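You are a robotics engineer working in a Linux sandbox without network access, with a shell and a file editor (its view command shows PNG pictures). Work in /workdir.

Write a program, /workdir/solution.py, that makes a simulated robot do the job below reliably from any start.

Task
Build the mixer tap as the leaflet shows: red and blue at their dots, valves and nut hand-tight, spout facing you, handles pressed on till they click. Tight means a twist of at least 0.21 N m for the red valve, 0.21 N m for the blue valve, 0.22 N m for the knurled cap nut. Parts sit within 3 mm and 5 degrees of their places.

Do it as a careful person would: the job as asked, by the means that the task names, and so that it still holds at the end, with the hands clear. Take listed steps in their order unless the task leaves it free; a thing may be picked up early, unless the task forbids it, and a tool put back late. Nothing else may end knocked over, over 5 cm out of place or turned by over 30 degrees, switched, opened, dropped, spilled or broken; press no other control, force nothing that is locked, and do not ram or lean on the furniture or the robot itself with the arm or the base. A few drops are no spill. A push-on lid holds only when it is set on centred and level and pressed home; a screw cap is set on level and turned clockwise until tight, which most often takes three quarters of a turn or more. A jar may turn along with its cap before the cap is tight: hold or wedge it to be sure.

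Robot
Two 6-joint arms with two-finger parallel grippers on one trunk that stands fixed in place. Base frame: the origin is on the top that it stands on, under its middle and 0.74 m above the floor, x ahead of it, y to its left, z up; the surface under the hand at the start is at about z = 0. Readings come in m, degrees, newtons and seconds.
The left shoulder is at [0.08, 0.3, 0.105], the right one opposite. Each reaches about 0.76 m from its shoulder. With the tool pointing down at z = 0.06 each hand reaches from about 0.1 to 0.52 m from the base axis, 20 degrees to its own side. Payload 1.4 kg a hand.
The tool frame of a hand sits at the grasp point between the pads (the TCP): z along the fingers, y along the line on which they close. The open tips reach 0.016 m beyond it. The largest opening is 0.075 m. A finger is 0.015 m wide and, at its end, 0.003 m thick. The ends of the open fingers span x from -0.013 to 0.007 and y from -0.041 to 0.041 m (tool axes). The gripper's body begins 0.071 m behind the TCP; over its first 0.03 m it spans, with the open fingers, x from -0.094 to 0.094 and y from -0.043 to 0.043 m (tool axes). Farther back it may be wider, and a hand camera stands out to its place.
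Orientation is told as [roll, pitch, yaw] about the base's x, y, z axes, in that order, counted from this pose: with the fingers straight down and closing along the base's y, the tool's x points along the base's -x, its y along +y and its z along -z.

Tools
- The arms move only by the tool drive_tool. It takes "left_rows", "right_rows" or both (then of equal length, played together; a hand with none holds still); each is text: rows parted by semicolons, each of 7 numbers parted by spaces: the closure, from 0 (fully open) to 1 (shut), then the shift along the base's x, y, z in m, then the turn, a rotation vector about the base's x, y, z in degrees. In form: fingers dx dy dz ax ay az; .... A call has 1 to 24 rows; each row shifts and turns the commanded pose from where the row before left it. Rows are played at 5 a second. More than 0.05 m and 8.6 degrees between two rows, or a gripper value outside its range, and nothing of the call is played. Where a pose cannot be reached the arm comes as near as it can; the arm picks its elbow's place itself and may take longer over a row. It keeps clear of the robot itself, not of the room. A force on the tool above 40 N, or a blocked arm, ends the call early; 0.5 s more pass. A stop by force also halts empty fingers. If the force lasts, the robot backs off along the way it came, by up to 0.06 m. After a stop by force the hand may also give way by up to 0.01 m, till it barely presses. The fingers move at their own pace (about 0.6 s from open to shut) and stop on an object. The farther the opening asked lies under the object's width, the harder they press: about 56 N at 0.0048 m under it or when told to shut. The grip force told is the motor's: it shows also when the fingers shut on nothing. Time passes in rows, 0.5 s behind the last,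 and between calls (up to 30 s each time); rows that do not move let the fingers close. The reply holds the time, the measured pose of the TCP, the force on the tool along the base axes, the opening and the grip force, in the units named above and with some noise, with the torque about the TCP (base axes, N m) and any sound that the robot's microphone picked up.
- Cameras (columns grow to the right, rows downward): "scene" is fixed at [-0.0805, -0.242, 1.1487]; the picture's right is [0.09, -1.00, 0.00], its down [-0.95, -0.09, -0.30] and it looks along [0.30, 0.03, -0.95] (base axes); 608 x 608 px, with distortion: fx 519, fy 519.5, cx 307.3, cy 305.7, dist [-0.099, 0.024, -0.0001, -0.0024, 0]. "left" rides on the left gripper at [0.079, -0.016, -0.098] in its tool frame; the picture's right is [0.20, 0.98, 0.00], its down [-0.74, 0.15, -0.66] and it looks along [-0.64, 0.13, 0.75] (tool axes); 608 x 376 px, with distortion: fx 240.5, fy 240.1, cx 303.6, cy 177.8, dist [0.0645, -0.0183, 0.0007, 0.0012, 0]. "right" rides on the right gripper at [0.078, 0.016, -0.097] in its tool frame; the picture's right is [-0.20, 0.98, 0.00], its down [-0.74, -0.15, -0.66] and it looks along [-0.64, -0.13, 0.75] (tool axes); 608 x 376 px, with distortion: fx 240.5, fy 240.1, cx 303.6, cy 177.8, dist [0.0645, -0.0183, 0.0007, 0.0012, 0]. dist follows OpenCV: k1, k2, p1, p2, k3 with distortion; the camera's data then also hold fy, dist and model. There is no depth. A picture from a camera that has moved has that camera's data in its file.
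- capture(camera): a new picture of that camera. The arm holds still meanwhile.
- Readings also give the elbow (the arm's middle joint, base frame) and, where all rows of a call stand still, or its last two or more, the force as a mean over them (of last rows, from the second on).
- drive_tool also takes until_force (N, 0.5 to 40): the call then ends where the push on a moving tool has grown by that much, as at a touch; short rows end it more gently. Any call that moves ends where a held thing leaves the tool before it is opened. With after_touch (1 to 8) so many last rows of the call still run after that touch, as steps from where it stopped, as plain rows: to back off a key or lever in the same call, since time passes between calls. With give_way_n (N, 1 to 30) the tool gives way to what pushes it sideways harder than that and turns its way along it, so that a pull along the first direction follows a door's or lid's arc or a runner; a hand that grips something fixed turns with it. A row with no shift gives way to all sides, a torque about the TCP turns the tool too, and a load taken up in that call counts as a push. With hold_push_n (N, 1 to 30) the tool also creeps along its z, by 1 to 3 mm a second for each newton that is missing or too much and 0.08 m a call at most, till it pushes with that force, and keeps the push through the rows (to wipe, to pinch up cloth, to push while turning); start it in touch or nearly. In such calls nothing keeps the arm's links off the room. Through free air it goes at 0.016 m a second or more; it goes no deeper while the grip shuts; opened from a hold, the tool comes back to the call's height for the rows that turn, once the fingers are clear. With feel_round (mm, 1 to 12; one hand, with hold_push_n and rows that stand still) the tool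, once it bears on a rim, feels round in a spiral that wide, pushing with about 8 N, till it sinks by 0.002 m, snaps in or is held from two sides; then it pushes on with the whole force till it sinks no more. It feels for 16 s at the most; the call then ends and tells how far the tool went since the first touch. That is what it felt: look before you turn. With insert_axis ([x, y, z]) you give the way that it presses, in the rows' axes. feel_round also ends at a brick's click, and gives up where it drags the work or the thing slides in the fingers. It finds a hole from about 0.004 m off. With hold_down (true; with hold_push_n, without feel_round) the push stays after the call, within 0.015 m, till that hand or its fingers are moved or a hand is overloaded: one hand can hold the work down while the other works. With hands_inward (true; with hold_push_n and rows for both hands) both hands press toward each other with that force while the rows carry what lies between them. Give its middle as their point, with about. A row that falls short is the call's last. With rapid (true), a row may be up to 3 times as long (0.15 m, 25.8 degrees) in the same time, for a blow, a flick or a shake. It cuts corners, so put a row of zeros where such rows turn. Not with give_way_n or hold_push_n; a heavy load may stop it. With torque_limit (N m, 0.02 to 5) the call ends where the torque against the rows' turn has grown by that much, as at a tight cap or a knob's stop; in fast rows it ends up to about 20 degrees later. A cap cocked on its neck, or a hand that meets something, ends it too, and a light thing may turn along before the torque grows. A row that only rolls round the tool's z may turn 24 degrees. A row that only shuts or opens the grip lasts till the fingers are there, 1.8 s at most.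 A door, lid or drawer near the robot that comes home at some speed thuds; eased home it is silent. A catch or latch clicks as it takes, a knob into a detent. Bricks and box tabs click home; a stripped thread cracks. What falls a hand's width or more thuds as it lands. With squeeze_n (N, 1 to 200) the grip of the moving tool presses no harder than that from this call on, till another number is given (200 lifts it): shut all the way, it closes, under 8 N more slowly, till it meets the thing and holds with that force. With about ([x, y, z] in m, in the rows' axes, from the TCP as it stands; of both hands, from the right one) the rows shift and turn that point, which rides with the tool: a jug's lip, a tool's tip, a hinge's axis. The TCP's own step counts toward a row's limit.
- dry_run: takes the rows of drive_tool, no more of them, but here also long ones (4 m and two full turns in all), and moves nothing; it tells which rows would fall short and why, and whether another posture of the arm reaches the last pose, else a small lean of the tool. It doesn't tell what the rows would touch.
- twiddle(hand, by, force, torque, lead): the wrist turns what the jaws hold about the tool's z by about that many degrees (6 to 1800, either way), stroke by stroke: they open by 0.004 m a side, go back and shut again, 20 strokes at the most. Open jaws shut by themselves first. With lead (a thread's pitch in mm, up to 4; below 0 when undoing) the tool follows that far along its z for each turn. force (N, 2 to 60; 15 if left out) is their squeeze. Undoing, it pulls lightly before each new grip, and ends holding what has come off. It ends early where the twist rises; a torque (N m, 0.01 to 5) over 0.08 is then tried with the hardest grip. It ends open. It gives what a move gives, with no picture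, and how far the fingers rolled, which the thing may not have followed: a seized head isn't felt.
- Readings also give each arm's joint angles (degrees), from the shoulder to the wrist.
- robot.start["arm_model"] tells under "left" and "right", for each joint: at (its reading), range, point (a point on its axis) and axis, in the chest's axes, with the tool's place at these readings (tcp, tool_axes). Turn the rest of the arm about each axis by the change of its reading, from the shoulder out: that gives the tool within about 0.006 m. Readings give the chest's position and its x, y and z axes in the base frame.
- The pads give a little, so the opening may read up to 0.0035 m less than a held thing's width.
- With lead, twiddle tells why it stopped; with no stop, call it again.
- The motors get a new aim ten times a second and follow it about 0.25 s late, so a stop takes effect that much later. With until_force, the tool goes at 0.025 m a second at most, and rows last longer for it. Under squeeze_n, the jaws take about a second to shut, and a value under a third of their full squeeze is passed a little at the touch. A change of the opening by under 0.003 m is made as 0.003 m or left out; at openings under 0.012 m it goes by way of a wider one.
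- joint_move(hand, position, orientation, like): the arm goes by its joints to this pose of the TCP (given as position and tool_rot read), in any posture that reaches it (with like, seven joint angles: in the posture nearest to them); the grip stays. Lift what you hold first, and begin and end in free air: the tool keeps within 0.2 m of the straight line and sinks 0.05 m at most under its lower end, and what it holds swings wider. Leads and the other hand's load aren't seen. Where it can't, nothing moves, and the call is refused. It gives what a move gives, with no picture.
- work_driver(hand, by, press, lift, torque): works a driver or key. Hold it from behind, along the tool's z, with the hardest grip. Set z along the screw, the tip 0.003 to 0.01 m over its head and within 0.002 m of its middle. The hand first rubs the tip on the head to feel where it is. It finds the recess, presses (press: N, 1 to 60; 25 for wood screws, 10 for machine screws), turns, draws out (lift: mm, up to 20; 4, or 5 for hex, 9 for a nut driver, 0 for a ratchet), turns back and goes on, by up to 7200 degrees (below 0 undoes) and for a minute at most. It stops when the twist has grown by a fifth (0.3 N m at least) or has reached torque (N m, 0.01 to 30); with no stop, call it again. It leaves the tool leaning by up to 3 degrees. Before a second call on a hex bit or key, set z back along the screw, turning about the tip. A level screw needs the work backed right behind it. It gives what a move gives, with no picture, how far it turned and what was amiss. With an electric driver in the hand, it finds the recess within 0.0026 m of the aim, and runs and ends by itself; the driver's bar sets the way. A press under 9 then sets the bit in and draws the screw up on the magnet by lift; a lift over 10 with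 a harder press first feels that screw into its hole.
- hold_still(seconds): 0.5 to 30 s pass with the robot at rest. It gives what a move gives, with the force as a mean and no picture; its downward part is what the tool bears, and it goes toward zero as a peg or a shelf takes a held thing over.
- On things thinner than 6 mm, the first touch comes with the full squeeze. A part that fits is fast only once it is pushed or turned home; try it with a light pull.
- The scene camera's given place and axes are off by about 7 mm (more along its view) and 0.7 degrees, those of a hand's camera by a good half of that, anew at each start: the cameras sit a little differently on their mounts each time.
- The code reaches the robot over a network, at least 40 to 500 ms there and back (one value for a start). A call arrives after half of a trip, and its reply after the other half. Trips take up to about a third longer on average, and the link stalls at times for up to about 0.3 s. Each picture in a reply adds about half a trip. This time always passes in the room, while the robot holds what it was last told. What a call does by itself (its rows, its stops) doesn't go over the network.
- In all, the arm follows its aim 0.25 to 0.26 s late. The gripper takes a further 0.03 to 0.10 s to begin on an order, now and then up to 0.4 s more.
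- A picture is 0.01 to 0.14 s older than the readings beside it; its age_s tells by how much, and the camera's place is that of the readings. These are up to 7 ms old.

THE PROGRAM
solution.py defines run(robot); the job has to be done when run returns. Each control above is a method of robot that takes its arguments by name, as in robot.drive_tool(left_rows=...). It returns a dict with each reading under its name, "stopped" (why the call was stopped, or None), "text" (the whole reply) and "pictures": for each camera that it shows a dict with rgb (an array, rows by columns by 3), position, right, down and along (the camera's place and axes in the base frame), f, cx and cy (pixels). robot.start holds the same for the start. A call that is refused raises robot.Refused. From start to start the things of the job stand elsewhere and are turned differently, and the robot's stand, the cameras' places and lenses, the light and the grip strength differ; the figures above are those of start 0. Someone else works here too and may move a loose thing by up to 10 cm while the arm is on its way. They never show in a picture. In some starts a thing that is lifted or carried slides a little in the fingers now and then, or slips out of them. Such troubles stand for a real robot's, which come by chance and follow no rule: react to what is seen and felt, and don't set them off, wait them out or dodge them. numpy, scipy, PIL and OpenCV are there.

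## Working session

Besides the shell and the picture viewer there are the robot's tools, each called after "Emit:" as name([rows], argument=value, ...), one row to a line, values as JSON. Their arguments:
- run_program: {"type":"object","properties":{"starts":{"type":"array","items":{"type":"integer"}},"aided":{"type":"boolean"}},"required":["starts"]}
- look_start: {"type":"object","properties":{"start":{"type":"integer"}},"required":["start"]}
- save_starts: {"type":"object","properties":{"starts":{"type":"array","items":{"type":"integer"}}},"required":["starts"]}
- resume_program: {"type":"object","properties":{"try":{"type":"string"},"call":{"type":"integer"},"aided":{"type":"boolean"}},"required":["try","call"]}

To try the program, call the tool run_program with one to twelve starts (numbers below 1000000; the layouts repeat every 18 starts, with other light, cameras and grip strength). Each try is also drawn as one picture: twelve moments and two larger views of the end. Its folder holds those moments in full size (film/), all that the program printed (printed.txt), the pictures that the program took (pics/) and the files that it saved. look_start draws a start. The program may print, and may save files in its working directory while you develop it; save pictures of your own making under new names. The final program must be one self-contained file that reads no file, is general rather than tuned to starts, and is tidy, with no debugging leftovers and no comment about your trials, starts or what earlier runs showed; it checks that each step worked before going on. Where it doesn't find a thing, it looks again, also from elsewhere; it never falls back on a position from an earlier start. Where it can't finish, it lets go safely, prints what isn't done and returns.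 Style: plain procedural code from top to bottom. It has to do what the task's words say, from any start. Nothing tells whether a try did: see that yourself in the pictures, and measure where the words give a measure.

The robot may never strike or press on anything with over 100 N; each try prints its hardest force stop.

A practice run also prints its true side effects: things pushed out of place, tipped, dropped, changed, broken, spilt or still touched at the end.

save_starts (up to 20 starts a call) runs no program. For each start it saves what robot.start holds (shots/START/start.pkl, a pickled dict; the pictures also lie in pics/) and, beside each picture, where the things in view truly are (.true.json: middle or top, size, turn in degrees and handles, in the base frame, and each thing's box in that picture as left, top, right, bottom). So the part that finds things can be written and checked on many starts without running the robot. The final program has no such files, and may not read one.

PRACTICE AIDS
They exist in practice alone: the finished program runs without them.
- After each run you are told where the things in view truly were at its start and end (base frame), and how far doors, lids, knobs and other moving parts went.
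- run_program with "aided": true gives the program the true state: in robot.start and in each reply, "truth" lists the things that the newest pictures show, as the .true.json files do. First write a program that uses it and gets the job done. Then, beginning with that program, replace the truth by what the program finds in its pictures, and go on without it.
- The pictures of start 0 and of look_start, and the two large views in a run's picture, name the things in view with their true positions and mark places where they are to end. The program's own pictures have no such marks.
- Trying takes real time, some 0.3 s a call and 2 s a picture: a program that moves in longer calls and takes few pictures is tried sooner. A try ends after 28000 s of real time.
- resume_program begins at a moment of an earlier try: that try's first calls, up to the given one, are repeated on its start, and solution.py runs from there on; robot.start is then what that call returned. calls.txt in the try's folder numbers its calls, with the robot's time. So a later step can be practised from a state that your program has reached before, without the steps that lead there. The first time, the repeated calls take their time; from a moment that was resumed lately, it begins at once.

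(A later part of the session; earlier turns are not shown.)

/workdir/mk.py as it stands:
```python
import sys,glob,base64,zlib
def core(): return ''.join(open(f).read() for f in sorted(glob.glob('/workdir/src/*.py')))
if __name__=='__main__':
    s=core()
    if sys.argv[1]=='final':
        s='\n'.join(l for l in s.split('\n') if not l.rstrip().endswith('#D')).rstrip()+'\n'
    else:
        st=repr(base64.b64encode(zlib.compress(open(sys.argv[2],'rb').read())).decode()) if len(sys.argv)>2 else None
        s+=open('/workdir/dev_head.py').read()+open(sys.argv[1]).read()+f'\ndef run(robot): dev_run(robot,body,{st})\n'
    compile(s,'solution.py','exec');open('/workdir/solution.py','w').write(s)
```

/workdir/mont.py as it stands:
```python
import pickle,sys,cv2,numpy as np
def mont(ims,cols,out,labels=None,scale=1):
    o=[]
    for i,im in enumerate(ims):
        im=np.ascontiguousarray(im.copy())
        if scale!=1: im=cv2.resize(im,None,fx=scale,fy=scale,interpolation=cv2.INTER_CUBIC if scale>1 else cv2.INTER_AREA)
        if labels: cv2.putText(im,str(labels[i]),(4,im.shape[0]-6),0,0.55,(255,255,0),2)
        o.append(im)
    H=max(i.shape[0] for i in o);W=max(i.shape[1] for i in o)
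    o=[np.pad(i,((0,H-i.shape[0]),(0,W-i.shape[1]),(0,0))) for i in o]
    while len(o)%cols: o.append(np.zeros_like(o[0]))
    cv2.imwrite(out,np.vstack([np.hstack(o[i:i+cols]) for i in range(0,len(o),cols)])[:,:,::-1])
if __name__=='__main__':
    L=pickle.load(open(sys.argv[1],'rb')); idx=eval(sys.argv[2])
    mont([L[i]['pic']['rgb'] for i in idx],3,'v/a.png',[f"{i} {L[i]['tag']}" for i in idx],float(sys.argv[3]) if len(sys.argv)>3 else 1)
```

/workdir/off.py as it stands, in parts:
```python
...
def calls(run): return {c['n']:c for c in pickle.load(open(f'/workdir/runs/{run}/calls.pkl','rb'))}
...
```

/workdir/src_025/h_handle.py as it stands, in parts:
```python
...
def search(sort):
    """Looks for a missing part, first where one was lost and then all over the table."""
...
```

View /workdir/v/a.png

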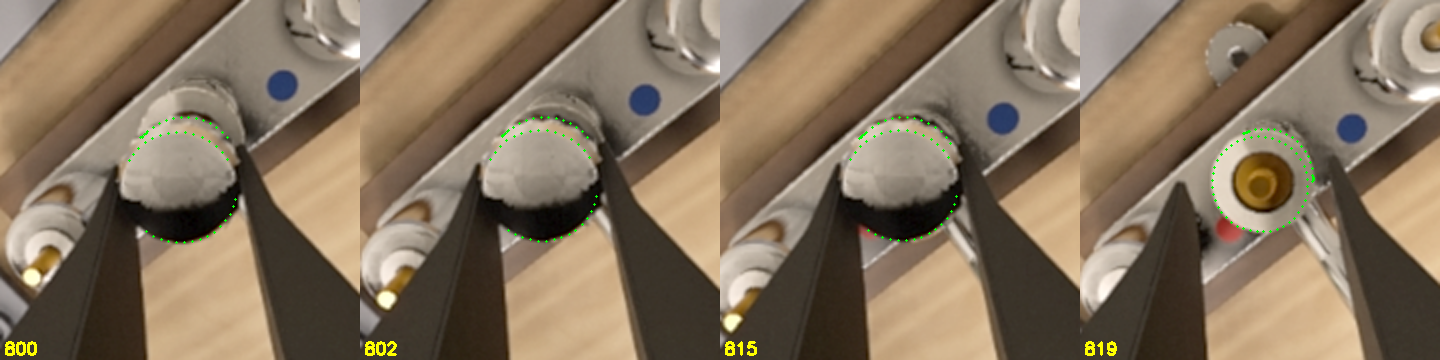

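```bash
cd /workdir; cat > nt.py <<'EOF'
import re,glob,sys
for d in sorted(glob.glob('runs/0[23]*_start*')):
    try: L=open(d+'/log.txt').read().split('\n')
    except: continue
    on=False;out=[]
    for l in L:
        if '=== STEP' in l: on='nut' in l
        if not on: continue
        if re.search(r'\] (pecked|inserted|fitted nut|TROUBLE)',l) or ('HELD' in l): out.append(l)
    if out and int(d[5:8])>=28:
        s='';h=''
        for l in out:
            l=re.sub(r'^\[\d+\] ','',l)
            if l.startswith('HELD'): h=re.search(r'\[.*?\]',l)[0]
            elif l.startswith('pecked'): s+=' P'+re.search(r'\[.*?\]',l)[0]+'e'+h
            elif l.startswith('inserted'): s+=' I'+re.search(r'\[.*?\]',l)[0]+'e'+h
            elif l.startswith('fitted nut'): s+=' F'+l.split()[2]
            elif l.startswith('TROUBLE'): s+=' T'
        print(d[5:],s[:260])
EOF
python nt.py; grep -n "NUT\|STUD\|POST\|nut" src/d_shapes.py
```

```text
030_start40  P[ 0.87  1.95 -2.55]e I[  0.27  -0.09 128.04]e F0.62
030_start41  P[ 0.43 -0.77 -1.21]e P[ 0.43 -0.99 -2.48]e I[ -0.65  -0.8  128.42]e F0.61
030_start42  P[-0.25 -0.3  -0.61]e P[ 0.83  0.14 -1.47]e P[ 0.97 -0.36 -0.75]e P[ 0.37  1.15 -2.03]e I[  0.82   0.95 127.24]e F0.61
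030_start44  P[ 0.05  0.55 -1.89]e I[ -0.11  -0.34 128.42]e F0.54
030_start45  T T T T T T T T T T
030_start46  T P[ 1.26 -0.1  -2.47]e I[  0.85   0.26 127.44]e F0.58
030_start48  P[ 0.78 -0.25 -2.97]e I[  0.74   0.44 127.28]e F0.63
030_start49  P[ 1.76  0.47 -2.98]e I[  1.4    0.27 126.86]e F0.52
030_start54  P[ 0.53 -0.9  -2.06]e I[  0.54  -0.38 128.19]e F0.55
031_start56  P[ 0.35  0.89 -2.9 ]e I[  0.16   0.86 127.08]e F0.5
031_start58  P[ 1.36  0.44 -2.68]e I[ -0.05   0.09 127.64]e F0.54
031_start59  T P[ 0.58 -0.5  -2.2 ]e I[ -0.31  -0.36 127.99]e F0.57
031_start60  T P[ 1.34 -0.62 -2.22]e I[  1.01   0.07 127.6 ]e F0.61
031_start61  T P[ 0.95  0.15 -2.57]e I[  0.36  -0.2  127.82]e F0.64
031_start62  T P[ 0.6  -0.37 -2.12]e I[  0.49  -0.02 127.84]e F0.59
031_start64  T P[ 0.81  0.82 -3.07]e I[  1.01   0.57 127.65]e F0.54
032_start54  T P[ 0.16 -0.64 -1.86]e I[  0.14  -0.39 128.35]e F0.56
032_start56  P[ 0.81 -0.25 -1.37]e P[-0.75  0.51 -0.68]e P[-0.7  -0.6  -1.34]e P[ 0.13  0.15 -0.75]e P[ 0.48  1.62 -3.14]e I[ -0.17   0.84 128.74]e F0.48
032_start57  T P[ 1.34 -1.28 -2.39]e I[  0.56  -0.41 127.96]e F0.54
032_start59  P[ 2.08 -0.39 -2.83]e I[  1.26  -0.31 127.53]e F0.64
032_start60  P[ 1.17  0.14 -2.54]e I[  1.05  -0.16 127.63]e F0.6
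032_start63  P[ 0.33  0.85 -2.44]e I[  0.75  -0.27 127.55]e F0.63
036_start200  P[ 0.37  1.29 -0.14]e P[ 0.84  0.15 -1.77]e I[  0.37   0.82 127.14]e F0.55
036_start201  P[ 0.87  0.76 -2.57]e I[  0.62   0.53 127.57]e F0.61
036_start202  P[ 0.97  0.31 -2.36]e I[  0.34  -0.49 127.74]e F0.64
036_start203  P[ 1.55 -0.84 -3.  ]e I[  0.26  -0.9  127.41]e F0.57
036_start204  P[ 1.5   0.14 -3.03]e I[  0.92   0.07 127.43]e F0.56
036_start205  P[ 1.33  0.79 -2.78]e I[  0.56   0.28 127.76]e F0.69
036_start207  P[ 0.81  0.18 -2.38]e I[  0.16  -0.11 128.09]e F0.61
036_start210  P[ 1.56 -0.28 -2.99]e I[  1.1    0.32 126.76]e F0.53
036_start213  T P[ 0.01 -0.44  0.09]e P[-0.61  0.41  1.86]e P[-0.69  0.78  0.57]e P[-2.99  0.85  1.  ]e P[ 2.36 -0.3  -1.14]e P[-1.81  0.08  3.09]e P[ 1.14 -1.14 -2.77]e I[  1.06  -0.3  128.13]e F0.62
036_start216  T T T T F0.0 F0.19 F0.11 T T T F0.0 F0.21 F0.11 T T T
036_start217  P[-1.31 -0.31 -0.12]e P[ 1.72 -0.46 -3.4 ]e I[  1.17  -0.46 126.95]e F0.43
038_start226  P[ 1.28 -0.08 -2.87]e I[  0.94   0.19 127.51]e F0.59
038_start227  P[ 0.9   2.02 -2.83]e I[  0.55   0.36 127.88]e F0.54
038_start229  P[ 1.99  0.83 -2.89]e I[  0.65  -0.04 127.09]e F0.45
038_start230  P[ 0.48 -0.98 -1.23]e P[-0.55  0.29  3.38]e P[ 0.7  -0.76 -1.77]e I[ -0.04  -0.69 127.88]e F0.49
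038_start231  P[ 2.   -0.06 -3.42]e I[  1.02  -0.33 127.83]e F0.48
038_start232  P[-0.29 -0.77 -2.34]e I[  2.09  -1.73 127.65]e F0.37 T T T T T T T T T T
038_start233  P[ 0.29 -0.93 -2.1 ]e I[ -0.32  -0.19 128.01]e F0.48
038_start234  P[ 0.48 -0.51 -2.13]e I[ -0.    -0.32 128.26]e F0.52
038_start236  P[ 0.15 -0.61  0.15]e P[ 0.31  0.4  -4.1 ]e I[  0.17   1.32 125.04]e F0.49
038_start238  P[ 1.54  0.82 -2.42]e I[  1.11   0.11 127.49]e F0.6
038_start240  P[ 1.19  0.68 -2.11]e I[  1.07   0.05 127.59]e F0.55
038_start242  P[ 1.02  0.38 -2.65]e I[  0.68   0.41 127.65]e F0.62
3:PLATE_TOP, SOCKET_TOP, BOSS_TOP, POST_TOP, STUD_TOP = 62.2, 81.4, 85.0, 117.0, 130.0
8:    + [rim(6.8, PLATE_TOP, dot) for dot in DOTS] + [rim(10.9, POST_TOP), rim(4.9, STUD_TOP)]
12:    [rod(16, 65, SOCKET_TOP, at) for at in SOCKETS.values()] + [rod(10.9, 65, POST_TOP), rod(4.9, POST_TOP, STUD_TOP)],
18:        pillar((0, 0), 11, POST_TOP), pillar((0, 0), 5, STUD_TOP),
65:NUT = shape([rim(15.8, 18.9), rim(17.5, 0), rim(5.5, 0)], [rod(17.5, 0, 14.7)], [rod(15.8, 14, 18.9), rod(6, 18, 22)])
74:NUT_GRIPS = [grip_at(10, 35, 5.5), grip_at(10, 21, -3, spin(0, 90), 180)]
91:    kind("nut", NUT, 22, NUT_GRIPS, [("plain", np.r_[rim(4, 21.5), rim(11, 20.5)])], falls=[(90, 0), (172, 0)])]}
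```

```bash
cd /workdir; cat src/d_shapes.py; grep -n "def scored" -A28 src/f_find.py
```

```text
# ---------------------------------------------------------------- the things of the job

PLATE_TOP, SOCKET_TOP, BOSS_TOP, POST_TOP, STUD_TOP = 62.2, 81.4, 85.0, 117.0, 130.0
SOCKETS = {"red": (0.0, 76.0), "blue": (0.0, -76.0)}
DOTS = np.array([[-11, 38.1, PLATE_TOP], [-11, -38.1, PLATE_TOP]])
TAP = shape(
    [rim(r, z, at) for at in SOCKETS.values() for r, z in ((16, SOCKET_TOP), (9.3, BOSS_TOP))]
    + [rim(6.8, PLATE_TOP, dot) for dot in DOTS] + [rim(10.9, POST_TOP), rim(4.9, STUD_TOP)]
    + [line((x, -79, PLATE_TOP), (x, 92, PLATE_TOP)) for x in (-27, 27)]
    + [rim(27, PLATE_TOP, (0, -79), 180, 360), line((-13, 106, PLATE_TOP), (13, 106, PLATE_TOP)),
       rim(14, PLATE_TOP, (13, 92), 0, 90), rim(14, PLATE_TOP, (-13, 92), 90, 180)],
    [rod(16, 65, SOCKET_TOP, at) for at in SOCKETS.values()] + [rod(10.9, 65, POST_TOP), rod(4.9, POST_TOP, STUD_TOP)],
    [rod(10.8, 62, BOSS_TOP, at) for at in SOCKETS.values()])
TAP_SOLIDS = np.r_[TAP.solids, [rod(27, 40, PLATE_TOP, (0, y)) for y in np.linspace(-79, 79, 7)],
                   [bar((x, -120, z), (x, 120, z), r) for x, z, r in ((0, 25, 30), (-36, 38, 9), (36, 38, 9))],
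                   [bar((-45, y, z), (45, y, z), 10) for y in (-111, 111) for z in (10, 24, 37)]]
ROOM = [block((0, 0), (45, 120), 46), block((0, 0), (12, 140), 4), block((0, 0), (27, 106), PLATE_TOP, 14),
        pillar((0, 0), 11, POST_TOP), pillar((0, 0), 5, STUD_TOP),
        *[pillar(at, 16, BOSS_TOP) for at in SOCKETS.values()],
        block((0, -850), (2000, 500), 900),
        block((0, 864), (2000, 500), 55), block((0, 900), (2000, 500), 120)]
HEADROOM = block((0, 0), (2000, 2000), 45)  # kept on the way, for things that may have been moved


def flat_ring(outer, inner, low, high, shaded=True):
    """A ring with eased edges. Where it is shaded, the upper edge of its hole shows all round."""
    rims = [rim(inner, high), rim(outer, high), rim(outer, low), rim(inner + 0.5, low)]
    return shape(rims[:shaded], solids=[rod(outer, low, high, bore=inner)], soft=rims[shaded:])


def grip_at(level, width, reach, frame=np.eye(4), step=10, aside=0):
    """A way to hold a part, at a level on its axis or in a frame that starts from there.

    The fingers shut along y, turned about z by steps; their tips reach so far past the origin,
    and the middle between them lies so far aside of it.
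    """
    frame = shift(level * UP) @ frame
    return Record(frame=frame, point=origin(frame), width=width, reach=reach, step=step, aside=aside)


def kind(name, form, height, grips=(), paint=(), squeeze=200, colour=None, symmetry=0, falls=()):
    """A kind of thing.

    Its first grip is the one by which it is fitted.
    A fall is the tilt and the roll at which a part of chrome comes to lie when it topples.
    """
    top = form.edges[0, 2]
    return Record(name=name, form=form, height=height, grips=grips, squeeze=squeeze, falls=falls,
                  paint=[(shade, points[:, :3]) for shade, points in paint], colour=colour, symmetry=symmetry,
                  middle=np.array([0, 0, height / 2]), least=0.45 if height < 6 else 0.3, top=top,
                  supports=(0, 8 if name == "spout" else 10),
                  radii=np.unique(length(form.edges[abs(form.edges[:, 2] - top) < 0.5, :2]).round(1)))


SPOKES = [bar((a * x, a * y, 21), (b * x, b * y, 21), radius)
          for a, b, radius in ((10, 19, 2.3), (21.5, 24.5, 4.1)) for x, y in ((1, 0), (0, 1), (-1, 0), (0, -1))]
KNOB_ENDS = [moved_lines(rim(3.6, 24.5), shift(21 * UP) @ spin(2, yaw) @ spin(1, 90)) for yaw in (0, 90, 180, 270)]
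TUBE_PATH = [(17, 19.4), (40, 27.7), (82, 60.5), (103, 63), (117, 53), (117, 30)]
TUBE = [bar((a[0], 0, a[1]), (b[0], 0, b[1]), 7.4) for a, b in zip(TUBE_PATH, TUBE_PATH[1:])]
VALVE = shape([rim(8.55, 0.4), rim(14.9, 16.2), rim(14.9, 33.1), rim(6.95, 38.3), rim(3.9, 61.2)],
              [rod(8.6, 0.4, 16.2), rod(15.1, 16.2, 33.1), rod(6.95, 33.1, 38.3), rod(3.9, 38.3, 61.2)])
SHROUD = shape([rim(7.7, 46.4), rim(22, 0), rim(18.6, 0), rim(22, 42.5)], [rod(22, 0, 42.5)],
               [rod(20.3, 40, 46.2)], [rim(20.3, 46.2)])
SPOUT = shape([rim(17.5, 48.7), rim(11.5, 48.7), rim(17.5, 0), rim(11.5, 0)], [rod(17.5, 0, 48.2)] + TUBE)
NUT = shape([rim(15.8, 18.9), rim(17.5, 0), rim(5.5, 0)], [rod(17.5, 0, 14.7)], [rod(15.8, 14, 18.9), rod(6, 18, 22)])
HANDLE = shape([rim(8.5, 29.1), rim(10.3, 26.6), rim(10.5, 0.2)] + KNOB_ENDS, [rod(10.55, 0.2, 16)] + SPOKES,
               [rod(9, 15, 25), rod(10.3, 24, 26.6), rod(8.5, 24, 29.1)])
VALVE_GRIPS = [grip_at(26, 30, 5), grip_at(8, 17, 5), grip_at(50, 7.5, 4)]
SPOUT_GRIPS = [grip_at(34, 35.5, 12), grip_at(39, 35.5, 7)] + [
    grip_at(z, 15.5, 5, shift([x, 0, 0]) @ spin(1, slope), 20) for x, z, slope in ((52, 37, 52), (72, 52.7, 52))]
HANDLE_GRIPS = [grip_at(21, 50, 6, step=90)] + [
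    grip_at(21, 39.5, 5, spin(2, yaw) @ shift([15, 0, 0]), 180) for yaw in (45, 135, 225, 315)]
SHROUD_GRIPS = [grip_at(30, 44, 9), grip_at(14, 44, 9), grip_at(23, 46.4, -6, spin(0, 90), 180)]
NUT_GRIPS = [grip_at(10, 35, 5.5), grip_at(10, 21, -3, spin(0, 90), 180)]
WALL_GRIPS = [grip_at(2.5, 4.6, 0, aside=aside) for aside in (14.5, -14.5)]
KINDS = {k.name: k for k in [
    *[kind(colour + " valve", VALVE, 62, VALVE_GRIPS,
           [(colour, rim(10, 25)), ("brass", line((0, 0, 46), (0, 0, 60), step=2))], colour=colour)
      for colour in SOCKETS],
    kind("large ring", flat_ring(19, 11.5, 0.25, 3.75), 4, [grip_at(2, 37.5, 4), grip_at(2, 37.5, 0)],
         [("white", rim(15, 4))], 12),
    kind("small ring", flat_ring(11.05, 4.55, 0.25, 3.75), 4, [grip_at(2, 21.5, 5.5), grip_at(2, 21.5, 0)],
         [("white", rim(8, 4))], 12),
    kind("washer", flat_ring(16.8, 12.25, 0.45, 4.55, False), 5, [grip_at(2.5, 34, 3.5)],
         [("black", rim(14, 5))], 5),
    kind("spout", SPOUT, 48.7, SPOUT_GRIPS, [("plain", rim(14.5, 48.7))], symmetry=1,
         falls=[(slope, roll) for slope in (90, 55, 25) for roll in (84, -84)]),
    *[kind(colour + " handle", HANDLE, 28, HANDLE_GRIPS, [(colour, rim(5, 29))], colour=colour, symmetry=4,
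           falls=[(63, 45), (106, 45), (180, 0)]) for colour in SOCKETS],
    kind("shroud", SHROUD, 46.4, SHROUD_GRIPS, [("plain", rim(14, 46))], falls=[(90, 0), (180, 0)]),
    kind("nut", NUT, 22, NUT_GRIPS, [("plain", np.r_[rim(4, 21.5), rim(11, 20.5)])], falls=[(90, 0), (172, 0)])]}

PEG_SEAT = 18.0
PEGS = [(x, y, r) for x, r in ((-100, 15), (-33, 13.5), (35, 9), (100, 15)) for y in (-32, 32)]
TRAY = kind("tray", shape([line((-135, -62.5, 10), (135, -62.5, 10), (135, 62.5, 10), (-135, 62.5, 10),
                                (-135, -62.5, 10), step=8)], solids=[rod(r, 10, 21.5, (x, y)) for x, y, r in PEGS]), 10)
REST = kind("rest", shape([line((-100, -35, 8), (100, -35, 8), (100, 35, 8), (-100, 35, 8), (-100, -35, 8), step=8)],
                          solids=[rod(12, 8, 43, (64, 0))]), 8)
SLABS = {"tray": (135, 62.5), "rest": (100, 35)}


def thing(sort, pose, fitted=None, score=1.0):
    """A thing at a pose; fitted names the step that has put it on the tap, score tells how well it showed."""
    return Record(kind=sort, pose=pose, fitted=fitted, score=score)


def leaflet_blocks(foot, half_width):
    """The leaflet, which leans back from its foot, as a flight of steps."""
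    return [block(carry(foot, [300, 0, 0]), (312 - 0.57 * low, half_width), low + 30, 0, azimuth(foot[:3, 0]))
            for low in range(0, 280, 30)]


def blocks_of(item):
    """A thing as obstacles."""
    blocks = []
    for solid in moved_solids(item.kind.form.solids, item.pose):
        a, b, radius = solid[:3], solid[3:6], solid[6]
        level = length(unit(b - a)[:2])
        half = length((b - a)[:2]) / 2 + radius * np.sqrt(max(1 - level**2, 0))
        blocks.append(block((a + b) / 2, (half, radius), max(a[2], b[2]) + radius * level,
                            min(half, radius) * (level < 0.7), azimuth(b - a)))
    if item.kind.name in SLABS:
        blocks.append(block(origin(item.pose), SLABS[item.kind.name], item.kind.height, 0, azimuth(item.pose[:3, 0])))
    return blocks


def balls_of(sort):
    """Balls along the rims of a thing's cylinders."""
    balls = []
    for solid in sort.form.solids:
        a, b, radius = solid[:3], solid[3:6], solid[6]
        across = np.linalg.svd((b - a)[None])[2][1:]
        size = min(radius, length(b - a) / 2, 5)
        circle = rim(radius - size, 0)[::2, :2] @ across if radius > 8 else np.zeros((1, 3))
        for middle in (a + size * unit(b - a), b - size * unit(b - a)):
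            balls.append(np.c_[middle + circle, np.full(len(circle), size if radius > 8 else radius)])
    return np.concatenate(balls)


def laid(sort, slope, roll):
    """The pose of a part on the table over the origin, tilted by the slope and rolled about its axis."""
    balls = balls_of(sort)
    pose = spin(1, slope) @ spin(2, roll) @ shift(-(balls[:, :3].max(0) + balls[:, :3].min(0)) / 2)
    return lifted(pose, (balls[:, 3] - carry(pose, balls[:, :3])[:, 2]).max())


def known(name):
    return [item for item in S.things if item.kind.name == name and not item.fitted]


def moving_balls():
    balls = hand_balls(S.opening)
    if S.held:
        load = balls_of(S.held.kind)
        balls = np.r_[balls, np.c_[carry(S.hold, load[:, :3]), load[:, 3]]]
    return balls


def obstacles(without=None):
    base = origin(arm_foot(S.errors)) - origin(ARM_FOOT)
    blocks = [block((0, 0), (2000, 2000), S.unknown), pillar(base, 45, 900), pillar(origin(arm_foot(S.errors)), 55, 90)]
    others = [item for item in S.things if item not in (without, S.held)]
    return blocks + ROOM + S.leaflet + S.clutter + [b for item in others for b in blocks_of(item)]


def screens(without=None):
    """The cylinders that may hide something from the camera."""
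    return np.concatenate([TAP_SOLIDS] + [moved_solids(item.kind.form.solids, item.pose)
                                          for item in S.things if item is not without])


136:def scored(view, sort, found, hiding):
137-    """Adds to a fit how much of the thing shows, and how well its edges and its colours agree with the picture."""
138-    points, ways = seen_outline(view, sort.form, found.pose, hiding)
139-    found.share = len(points) / max(len(outline(sort.form, origin(inverse(found.pose) @ view.eye))[0]), 1)
140-    found.edges = found.evidence = 0.0
141-    if len(points) > 7:
142-        scores, uv = edge_scores(view, points, ways), project(view, points)
143-        crowding = np.exp(-0.02 * length(uv[:, None] - uv) ** 2).sum(1)
144-        found.edges, found.evidence = scores.mean(), np.sum((scores - 0.15) / crowding)
145-    paint = 0.7 if sort.falls and tilt(found.pose) > 40 else paint_share(view, sort, found.pose)
146-    found.score = found.edges * min(0.25 + paint, 1)
147-    return found
148-
149-
150-def lying(point, level, yaws):
151-    """Poses of a part on its side with this level of its axis at the point."""
152-    return shift(point) @ spin(2, yaws) @ spin(1, 90) @ shift([0, 0, -level])
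153-
154-
155-def supports(point):
156-    """The heights at which a thing could rest at this place."""
157-    inside = MAP_X[0] < point[0] < MAP_X[-1] and MAP_Y[0] < point[1] < OTHER_KIT
158-    if not inside or distances(point, S.leaflet + [pillar(origin(arm_foot(S.errors)), 70, 900)]).min() < 0:
159-        return []
160-    levels = [0]
161-    for item in S.things:
162-        if item.kind.name in SLABS:
163-            outside = (abs(carry(inverse(item.pose), point)[:2]) - SLABS[item.kind.name]).max()
164-            if outside < 6:
```

```bash
cd /workdir; cat off.py | head -40; cat > nt2.py <<'EOF'
exec(open('off.py').read())
import re
for run in sys.argv[1:]:
    L=open(f'runs/{run}/log.txt').read().split('\n');C=calls(run);on=False;s=''
    for l in L:
        if '=== STEP' in l: on='nut' in l
        m=re.match(r'\[(\d+)\] (pecked|inserted) (\[.*?\])',l)
        if on and m:
            r=C[int(m[1])]
            r=r[-1] if isinstance(r,(tuple,list)) else r
            s+='\n   %s %s %s %s'%(m[2],m[3],np.round(np.array(r['right_position'])*1000,1),r['right_force'])
    print(run,s)
EOF
python nt2.py 030_start41 030_start42 032_start56 036_start200 036_start213 036_start217 038_start230 038_start236 038_start232 2>&1 | tail -60
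```

```text
# offline helpers: exec(open('off.py').read())
import mk,sys,json,glob
exec(compile(mk.core()+open('/workdir/dev_head.py').read(),'core','exec'))
from mont import mont
LOG=sys.stdout
def calls(run): return {c['n']:c for c in pickle.load(open(f'/workdir/runs/{run}/calls.pkl','rb'))}
def restore(run,name):
    S.held=None;S.things=[];S.unknown=85;S.leaflet=leaflet_blocks(shift([190,0,0]),330);S.table_tone=0;S.clutter=[];S.lost_at=np.zeros(3);S.tried=[];S.chance=np.random.default_rng(0)
    n,d=Un(open(f'/workdir/runs/{run}/cp_{name}.pkl','rb')).load();vars(S).update(d);return n
def load_view(run,n,C=None):
    C=C or calls(run);k=n
    while 'right_position' not in C[k]['reply']: k-=1
    take_reading(C[k]['reply']);pic=dict(C[n]['reply']['pictures']['right']);fs=sorted(glob.glob(f'/workdir/runs/{run}/pics/*_right.png'),key=lambda f:int(f.split('/')[-1].split('_')[0]));sh=shots(C);pic['rgb']=cv2.imread(fs[len(fs)-len(sh)+sh.index(n)])[:,:,::-1]
    v=make_view(pic,S.q,S.opening);v.call=n;return v
def shots(C): return [n for n,c in C.items() if c['name']=='capture' and 'right' in c['reply']['pictures']]
def overlay(v,items,ctr=None,half=70,scale=4,gamma=.7,mask=False):
    im=((v.rgb/255.)**gamma*255).astype('uint8')
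    if mask: im[v.free==0]//=2
    if ctr is None: o=np.zeros(2)
    else:
        m=np.clip(project(v,np.array(ctr,float)),-200,800).astype(int);o=m-half;im=np.pad(im,((400,600),(400,400),(0,0)))[o[1]+400:o[1]+400+2*half,o[0]+400:o[0]+400+2*half]
    im=cv2.resize(im,None,fx=scale,fy=scale,interpolation=cv2.INTER_CUBIC)
    for k,(form,pose,*scr) in enumerate(items):
        for u in (project(v,seen_outline(v,form,pose,scr[0] if scr else None)[0])-o+.5)*scale-.5: cv2.circle(im,(int(round(u[0])),int(round(u[1]))),1 if scale>1.5 else 0,[(0,255,0),(255,0,255),(0,255,255),(255,255,0)][k%4],-1)
    return im
def kept(run,sel=lambda k:True,half=80,scale=2.5,cols=4,dots=True,out='v/a.png'):
    C=calls(run);ims=[];lab=[]
    for k in pickle.load(open(f'/workdir/runs/{run}/kept.pkl','rb')):
        if not sel(k): continue
        v=kept_view(run,k,C);items=[(assembly() if n=='tap' else KINDS[n].form,p) for n,p in k['items']]
        n,p=k['items'][0]
        ims.append(overlay(v,items*dots,None,scale=1.3)[:340] if n=='tap' and half<100 else overlay(v,items*dots,carry(p,[0,0,90] if n=='tap' else KINDS[n].middle),half,scale));lab.append('%d %s'%(k['call'],k['tag']))
    mont(ims,cols,out,lab)
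def kept_view(run,k,C):
    if getattr(S,'tone_of',None)!=run:
        f=sorted(glob.glob(f'/workdir/runs/{run}/cp_*.pkl'));S.table_tone=Un(open(f[0] if 'cal' not in f[0] else f[1],'rb')).load()[1]['table_tone'] if f else np.array([.2,-.4,5]);S.tone_of=run
    S.errors=C[k['call']]['errors'];S.foot_guess=C[k['call']]['foot'];AK={**KINDS,'tray':TRAY,'rest':REST}
    S.things=[Record(kind=AK[n],pose=p,fitted=f) for n,p,f in k['things']];return load_view(run,k['call'],C)
def fit_dims(build,x0,obs,free=None,reaches=(4,3,2,1.5,1.5,1.2,1.2),sx=1.0):
    """obs: list of [view,pose,spread,hiding]; joint fit of dimensions and poses"""
030_start40  P[ 0.87  1.95 -2.55]e I[  0.27  -0.09 128.04]e F0.62
030_start41  P[ 0.43 -0.77 -1.21]e P[ 0.43 -0.99 -2.48]e I[ -0.65  -0.8  128.42]e F0.61
030_start42  P[-0.25 -0.3  -0.61]e P[ 0.83  0.14 -1.47]e P[ 0.97 -0.36 -0.75]e P[ 0.37  1.15 -2.03]e I[  0.82   0.95 127.24]e F0.61
030_start44  P[ 0.05  0.55 -1.89]e I[ -0.11  -0.34 128.42]e F0.54
030_start45  T T T T T T T T T T
030_start46  T P[ 1.26 -0.1  -2.47]e I[  0.85   0.26 127.44]e F0.58
030_start48  P[ 0.78 -0.25 -2.97]e I[  0.74   0.44 127.28]e F0.63
030_start49  P[ 1.76  0.47 -2.98]e I[  1.4    0.27 126.86]e F0.52
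030_start54  P[ 0.53 -0.9  -2.06]e I[  0.54  -0.38 128.19]e F0.55
031_start56  P[ 0.35  0.89 -2.9 ]e I[  0.16   0.86 127.08]e F0.5
031_start58  P[ 1.36  0.44 -2.68]e I[ -0.05   0.09 127.64]e F0.54
031_start59  T P[ 0.58 -0.5  -2.2 ]e I[ -0.31  -0.36 127.99]e F0.57
031_start60  T P[ 1.34 -0.62 -2.22]e I[  1.01   0.07 127.6 ]e F0.61
031_start61  T P[ 0.95  0.15 -2.57]e I[  0.36  -0.2  127.82]e F0.64
031_start62  T P[ 0.6  -0.37 -2.12]e I[  0.49  -0.02 127.84]e F0.59
031_start64  T P[ 0.81  0.82 -3.07]e I[  1.01   0.57 127.65]e F0.54
032_start54  T P[ 0.16 -0.64 -1.86]e I[  0.14  -0.39 128.35]e F0.56
032_start56  P[ 0.81 -0.25 -1.37]e P[-0.75  0.51 -0.68]e P[-0.7  -0.6  -1.34]e P[ 0.13  0.15 -0.75]e P[ 0.48  1.62 -3.14]e I[ -0.17   0.84 128.74]e F0.48
032_start57  T P[ 1.34 -1.28 -2.39]e I[  0.56  -0.41 127.96]e F0.54
032_start59  P[ 2.08 -0.39 -2.83]e I[  1.26  -0.31 127.53]e F0.64
032_start60  P[ 1.17  0.14 -2.54]e I[  1.05  -0.16 127.63]e F0.6
032_start63  P[ 0.33  0.85 -2.44]e I[  0.75  -0.27 127.55]e F0.63
036_start200  P[ 0.37  1.29 -0.14]e P[ 0.84  0.15 -1.77]e I[  0.37   0.82 127.14]e F0.55
036_start201  P[ 0.87  0.76 -2.57]e I[  0.62   0.53 127.57]e F0.61
036_start202  P[ 0.97  0.31 -2.36]e I[  0.34  -0.49 127.74]e F0.64
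036_start203  P[ 1.55 -0.84 -3.  ]e I[  0.26  -0.9  127.41]e F0.57
036_start204  P[ 1.5   0.14 -3.03]e I[  0.92   0.07 127.43]e F0.56
036_start205  P[ 1.33  0.79 -2.78]e I[  0.56   0.28 127.76]e F0.69
036_start207  P[ 0.81  0.18 -2.38]e I[  0.16  -0.11 128.09]e F0.61
036_start210  P[ 1.56 -0.28 -2.99]e I[  1.1    0.32 126.76]e F0.53
036_start213  T P[ 0.01 -0.44  0.09]e P[-0.61  0.41  1.86]e P[-0.69  0.78  0.57]e P[-2.99  0.85  1.  ]e P[ 2.36 -0.3  -1.14]e P[-1.81  0.08  3.09]e P[ 1.14 -1.14 -2.77]e I[  1.06  -0.3  128.13]e F0.62
036_start216  T T T T F0.0 F0.19 F0.11 T T T F0.0 F0.21 F0.11 T T T
036_start217  P[-1.31 -0.31 -0.12]e P[ 1.72 -0.46 -3.4 ]e I[  1.17  -0.46 126.95]e F0.43
038_start226  P[ 1.28 -0.08 -2.87]e I[  0.94   0.19 127.51]e F0.59
038_start227  P[ 0.9   2.02 -2.83]e I[  0.55   0.36 127.88]e F0.54
038_start229  P[ 1.99  0.83 -2.89]e I[  0.65  -0.04 127.09]e F0.45
038_start230  P[ 0.48 -0.98 -1.23]e P[-0.55  0.29  3.38]e P[ 0.7  -0.76 -1.77]e I[ -0.04  -0.69 127.88]e F0.49
038_start231  P[ 2.   -0.06 -3.42]e I[  1.02  -0.33 127.83]e F0.48
038_start232  P[-0.29 -0.77 -2.34]e I[  2.09  -1.73 127.65]e F0.37 T T T T T T T T T T
038_start233  P[ 0.29 -0.93 -2.1 ]e I[ -0.32  -0.19 128.01]e F0.48
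038_start234  P[ 0.48 -0.51 -2.13]e I[ -0.    -0.32 128.26]e F0.52
038_start236  P[ 0.15 -0.61  0.15]e P[ 0.31  0.4  -4.1 ]e I[  0.17   1.32 125.04]e F0.49
038_start238  P[ 1.54  0.82 -2.42]e I[  1.11   0.11 127.49]e F0.6
038_start240  P[ 1.19  0.68 -2.11]e I[  1.07   0.05 127.59]e F0.55
038_start242  P[ 1.02  0.38 -2.65]e I[  0.68   0.41 127.65]e F0.62
Traceback (most recent call last):
  File "/workdir/nt2.py", line 11, in <module>
    s+='\n   %s %s %s %s'%(m[2],m[3],np.round(np.array(r['right_position'])*1000,1),r['right_force'])
                                                       ~^^^^^^^^^^^^^^^^^^
KeyError: 'right_position'
```

```bash
cd /workdir; cat > nt2.py <<'EOF'
exec(open('off.py').read())
import re
for run in sys.argv[1:]:
    L=open(f'runs/{run}/log.txt').read().split('\n');C=calls(run);on=False;s=''
    for l in L:
        if '=== STEP' in l: on='nut' in l
        m=re.match(r'\[(\d+)\] (pecked|inserted|peck) .*?(\[.*?\])',l)
        if on and m:
            k=int(m[1])
            while 'right_position' not in C[k]['reply']: k-=1
            r=C[k]['reply']
            s+='\n   %s %s %s %s %s'%(m[2],m[3],np.round(np.array(r['right_position'])*1000,1),r['right_tool_rot'],r['right_force'])
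    print(run,s)
EOF
python nt2.py 030_start41 030_start42 032_start56 036_start200 036_start213 036_start217 038_start230 038_start236 038_start232 2>&1 | tail -80
```

```text
038_start233  P[ 0.29 -0.93 -2.1 ]e I[ -0.32  -0.19 128.01]e F0.48
038_start234  P[ 0.48 -0.51 -2.13]e I[ -0.    -0.32 128.26]e F0.52
038_start236  P[ 0.15 -0.61  0.15]e P[ 0.31  0.4  -4.1 ]e I[  0.17   1.32 125.04]e F0.49
038_start238  P[ 1.54  0.82 -2.42]e I[  1.11   0.11 127.49]e F0.6
038_start240  P[ 1.19  0.68 -2.11]e I[  1.07   0.05 127.59]e F0.55
038_start242  P[ 1.02  0.38 -2.65]e I[  0.68   0.41 127.65]e F0.62
030_start41 
   peck [-0.48  0.11  3.11] [ 348.2 -251.   148.1] [-2.0, -20.7, 11.4] [1.3, 0.8, 0.2]
   pecked [ 0.43 -0.77 -1.21] [ 348.9 -251.8  143.7] [-2.4, -21.5, 11.6] [-0.2, -0.9, 5.5]
   peck [-1.2  -0.17  2.29] [ 348.1 -252.4  147.4] [-1.7, -19.7, 11.3] [1.2, 1.3, -0.7]
   pecked [ 0.43 -0.99 -2.48] [ 349.5 -253.2  142.5] [-1.7, -20.6, 11.2] [0.6, 1.1, 5.2]
   inserted [ -0.65  -0.8  128.42] [ 349.8 -252.9  142.3] [-1.7, -21.5, 11.2] [-0.2, 0.8, 8.3]
030_start42 
   peck [-0.42  0.26  4.47] [ 342.9 -253.7  150.6] [-3.0, 23.7, 124.9] [-0.1, 0.3, -0.1]
   pecked [-0.25 -0.3  -0.61] [ 342.8 -254.   145.4] [-3.3, 24.6, 124.8] [-0.8, 0.9, 3.8]
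   peck [-0.18  0.46  3.18] [ 343.5 -252.5  149.4] [-1.2, 23.9, 125.7] [0.2, -0.5, -0.5]
   pecked [ 0.83  0.14 -1.47] [ 344.3 -252.8  144.7] [-1.9, 24.1, 125.4] [-1.8, 3.4, 5.2]
   peck [ 0.4  -0.34  2.54] [ 343.7 -254.   149.1] [-1.6, 24.3, 125.2] [0.3, 0.5, -0.2]
   pecked [ 0.97 -0.36 -0.75] [ 344.2 -254.   145.8] [-1.9, 24.3, 125.0] [-0.4, 3.3, 5.4]
   peck [-1.08  1.14  2.4 ] [ 342.8 -252.7  149. ] [-1.0, 23.6, 125.8] [-0.6, -0.8, -0.6]
   pecked [ 0.37  1.15 -2.03] [ 344.  -252.6  144.5] [-1.6, 24.0, 125.6] [-1.2, 3.3, 5.6]
   inserted [  0.82   0.95 127.24] [ 343.8 -252.7  143.6] [-2.3, 24.7, 125.6] [-5.1, 4.9, 10.2]
032_start56 
   peck [-0.01  0.48  3.43] [ 346.2 -248.5  152. ] [-2.5, 13.4, 129.7] [0.2, -0.9, 1.4]
   pecked [ 0.81 -0.25 -1.37] [ 346.7 -249.3  147.2] [-3.8, 13.7, 129.0] [-0.4, 2.6, 3.1]
   peck [-0.62  1.05  2.8 ] [ 346.5 -245.7  149. ] [-1.1, 14.5, 129.8] [-0.3, 0.1, -0.9]
   pecked [-0.75  0.51 -0.68] [ 346.3 -246.1  145.5] [-0.9, 14.9, 130.1] [1.0, 2.2, 5.4]
   peck [-0.56  0.07  4.96] [ 345.3 -249.3  155.2] [-2.4, 13.5, 129.5] [0.9, 0.6, 0.1]
   pecked [-0.7  -0.6  -1.34] [ 345.1 -249.9  148.9] [-2.7, 13.6, 129.4] [-0.5, 1.3, 3.8]
   peck [0.67 0.45 2.44] [ 347.1 -248.9  152.2] [-1.5, 13.6, 129.6] [0.0, -0.2, -0.8]
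   pecked [ 0.13  0.15 -0.75] [ 346.5 -249.2  149. ] [-1.8, 13.6, 129.5] [-1.7, 0.0, 0.0]
   peck [0.06 1.17 3.48] [ 346.4 -247.6  152.2] [-1.0, 13.5, 129.6] [0.2, -0.8, -1.1]
   pecked [ 0.48  1.62 -3.14] [ 346.8 -247.1  145.6] [-1.1, 13.5, 129.9] [0.5, 3.4, 6.3]
   inserted [ -0.17   0.84 128.74] [ 346.7 -247.4  145.1] [-1.3, 14.4, 130.3] [0.7, 3.1, 10.3]
036_start200 
   peck [-0.05  0.17  1.58] [ 347.4 -250.   148.9] [-1.8, 12.9, 129.3] [1.6, -0.2, 0.0]
   pecked [ 0.37  1.29 -0.14] [ 347.7 -248.9  147.2] [-2.2, 13.0, 129.2] [-0.4, 2.2, 4.1]
   peck [ 0.54 -0.24  4.84] [ 347.4 -248.9  151.8] [-2.1, 12.9, 129.4] [2.2, 1.7, 1.1]
   pecked [ 0.84  0.15 -1.77] [ 347.6 -248.4  145.2] [-2.2, 13.1, 129.9] [2.2, 1.8, 4.9]
   inserted [  0.37   0.82 127.14] [ 347.6 -248.7  144.8] [-2.5, 13.8, 130.4] [-0.7, 3.6, 11.1]
036_start213 
   peck [-0.15 -0.3   1.84] [ 347.4 -347.6  149.9] [-0.2, -12.9, -6.5] [2.7, 0.7, -0.2]
   pecked [ 0.01 -0.44  0.09] [ 347.4 -347.7  148.1] [-0.3, -13.4, -6.5] [0.1, 0.1, 5.4]
   peck [-0.42  0.34  3.18] [ 347.6 -347.7  149.5] [-0.5, -12.0, -6.9] [0.2, -0.6, -0.8]
   pecked [-0.61  0.41  1.86] [ 347.1 -347.6  148.1] [-0.5, -13.0, -7.0] [-0.2, -0.9, 5.3]
   peck [-1.46  0.71  3.2 ] [ 346.8 -347.6  150.9] [-0.5, -12.3, -7.1] [-1.2, -0.2, -1.7]
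   pecked [-0.69  0.78  0.57] [ 347.3 -347.5  148.2] [-0.6, -13.1, -7.1] [1.0, -0.8, 4.3]
   peck [-3.12  0.87  2.24] [ 345.6 -347.2  149.5] [-1.1, -11.9, -6.6] [1.7, 0.5, 1.1]
   pecked [-2.99  0.85  1.  ] [ 345.5 -347.2  148.2] [-1.1, -12.7, -6.5] [-0.4, -1.3, 5.1]
   peck [ 0.97 -0.37  3.54] [ 349.2 -348.2  149.3] [-1.3, -11.6, -6.5] [-0.8, -0.2, -1.7]
   pecked [ 2.36 -0.3  -1.14] [ 350.4 -348.2  144.6] [-1.1, -12.0, -6.6] [1.7, -1.4, 4.3]
   peck [-1.9   0.12  3.64] [ 346.5 -347.3  148.3] [-2.0, -12.4, -6.5] [1.2, 0.4, 0.1]
   pecked [-1.81  0.08  3.09] [ 346.4 -347.3  147.7] [-2.1, -13.0, -6.6] [0.6, -0.3, 4.7]
   peck [ 1.58 -0.08  4.14] [ 350.9 -347.5  151.2] [-1.9, -12.0, -6.6] [-2.6, 0.4, -3.2]
   pecked [ 1.14 -1.14 -2.77] [ 350.4 -348.6  144.3] [-1.9, -12.0, -6.7] [-0.3, -1.8, 3.7]
   inserted [  1.06  -0.3  128.13] [ 350.5 -348.1  143.9] [-1.9, -13.0, -6.6] [0.2, -1.2, 10.7]
036_start217 
   peck [-0.33 -0.53  2.57] [ 347.3 -244.2  156.1] [-0.7, -17.3, 9.3] [1.0, 0.4, -0.6]
   pecked [-1.31 -0.31 -0.12] [ 346.2 -244.   153.5] [-0.7, -17.6, 9.3] [-0.3, 0.8, 3.0]
   peck [0.53 0.38 3.58] [ 348.1 -244.4  157.4] [-0.8, -17.5, 9.3] [-0.3, 0.1, -1.7]
   pecked [ 1.72 -0.46 -3.4 ] [ 349.2 -245.4  150.5] [-0.8, -17.7, 9.2] [0.7, 1.3, 4.0]
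   inserted [  1.17  -0.46 126.95] [ 348.9 -244.9  150.2] [-0.8, -19.0, 9.3] [-0.2, 0.5, 8.2]
038_start230 
   peck [0.15 0.03 2.27] [ 347.6 -200.3  147.6] [-2.1, -21.9, 22.4] [0.2, -0.1, -0.1]
   pecked [ 0.48 -0.98 -1.23] [ 347.8 -201.3  144.1] [-2.3, -22.3, 22.4] [-0.2, -1.1, -0.9]
   peck [-0.62  0.56  3.56] [ 345.9 -200.3  147.7] [-1.6, -23.5, 22.4] [0.8, 0.1, 0.7]
   pecked [-0.55  0.29  3.38] [ 345.9 -200.6  147.5] [-1.6, -23.8, 22.4] [-0.2, 0.8, 4.8]
   peck [-1.49 -0.93  3.8 ] [ 346.2 -202.6  149.6] [-1.9, -23.4, 21.9] [-0.5, -1.5, -1.0]
   pecked [ 0.7  -0.76 -1.77] [ 348.1 -202.5  144. ] [-2.0, -24.4, 21.8] [0.9, 0.9, 5.4]
   inserted [ -0.04  -0.69 127.88] [ 348.3 -202.6  143.6] [-2.1, -25.5, 21.9] [0.0, 0.7, 8.0]
038_start236 
   peck [-0.32  0.24  2.77] [ 346.6 -248.8  152. ] [-1.3, 14.1, 129.7] [-1.2, 0.2, -2.3]
   pecked [ 0.15 -0.61  0.15] [ 346.8 -249.7  149.4] [-2.1, 14.4, 129.4] [-1.0, 1.0, 4.8]
   peck [0.23 0.01 3.22] [ 346.7 -247.8  153.1] [-0.6, 15.0, 130.0] [0.6, 0.5, -0.8]
   pecked [ 0.31  0.4  -4.1 ] [ 346.6 -247.4  145.8] [-0.9, 15.1, 130.3] [0.7, 1.6, 5.0]
   inserted [  0.17   1.32 125.04] [ 346.6 -247.4  145.3] [-1.1, 15.9, 130.7] [-0.8, 3.5, 8.9]
038_start232 
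   peck [-0.07 -0.57  2.64] [ 347.  -101.2  154.1] [1.3, 26.4, 150.2] [-0.1, -0.3, -1.1]
   pecked [-0.29 -0.77 -2.34] [ 346.7 -101.3  149.1] [1.3, 26.6, 150.3] [0.4, 0.4, 3.0]
   inserted [  2.09  -1.73 127.65] [ 348.3 -102.4  148.7] [0.3, 27.8, 149.8] [-1.1, 0.4, 3.9]
```

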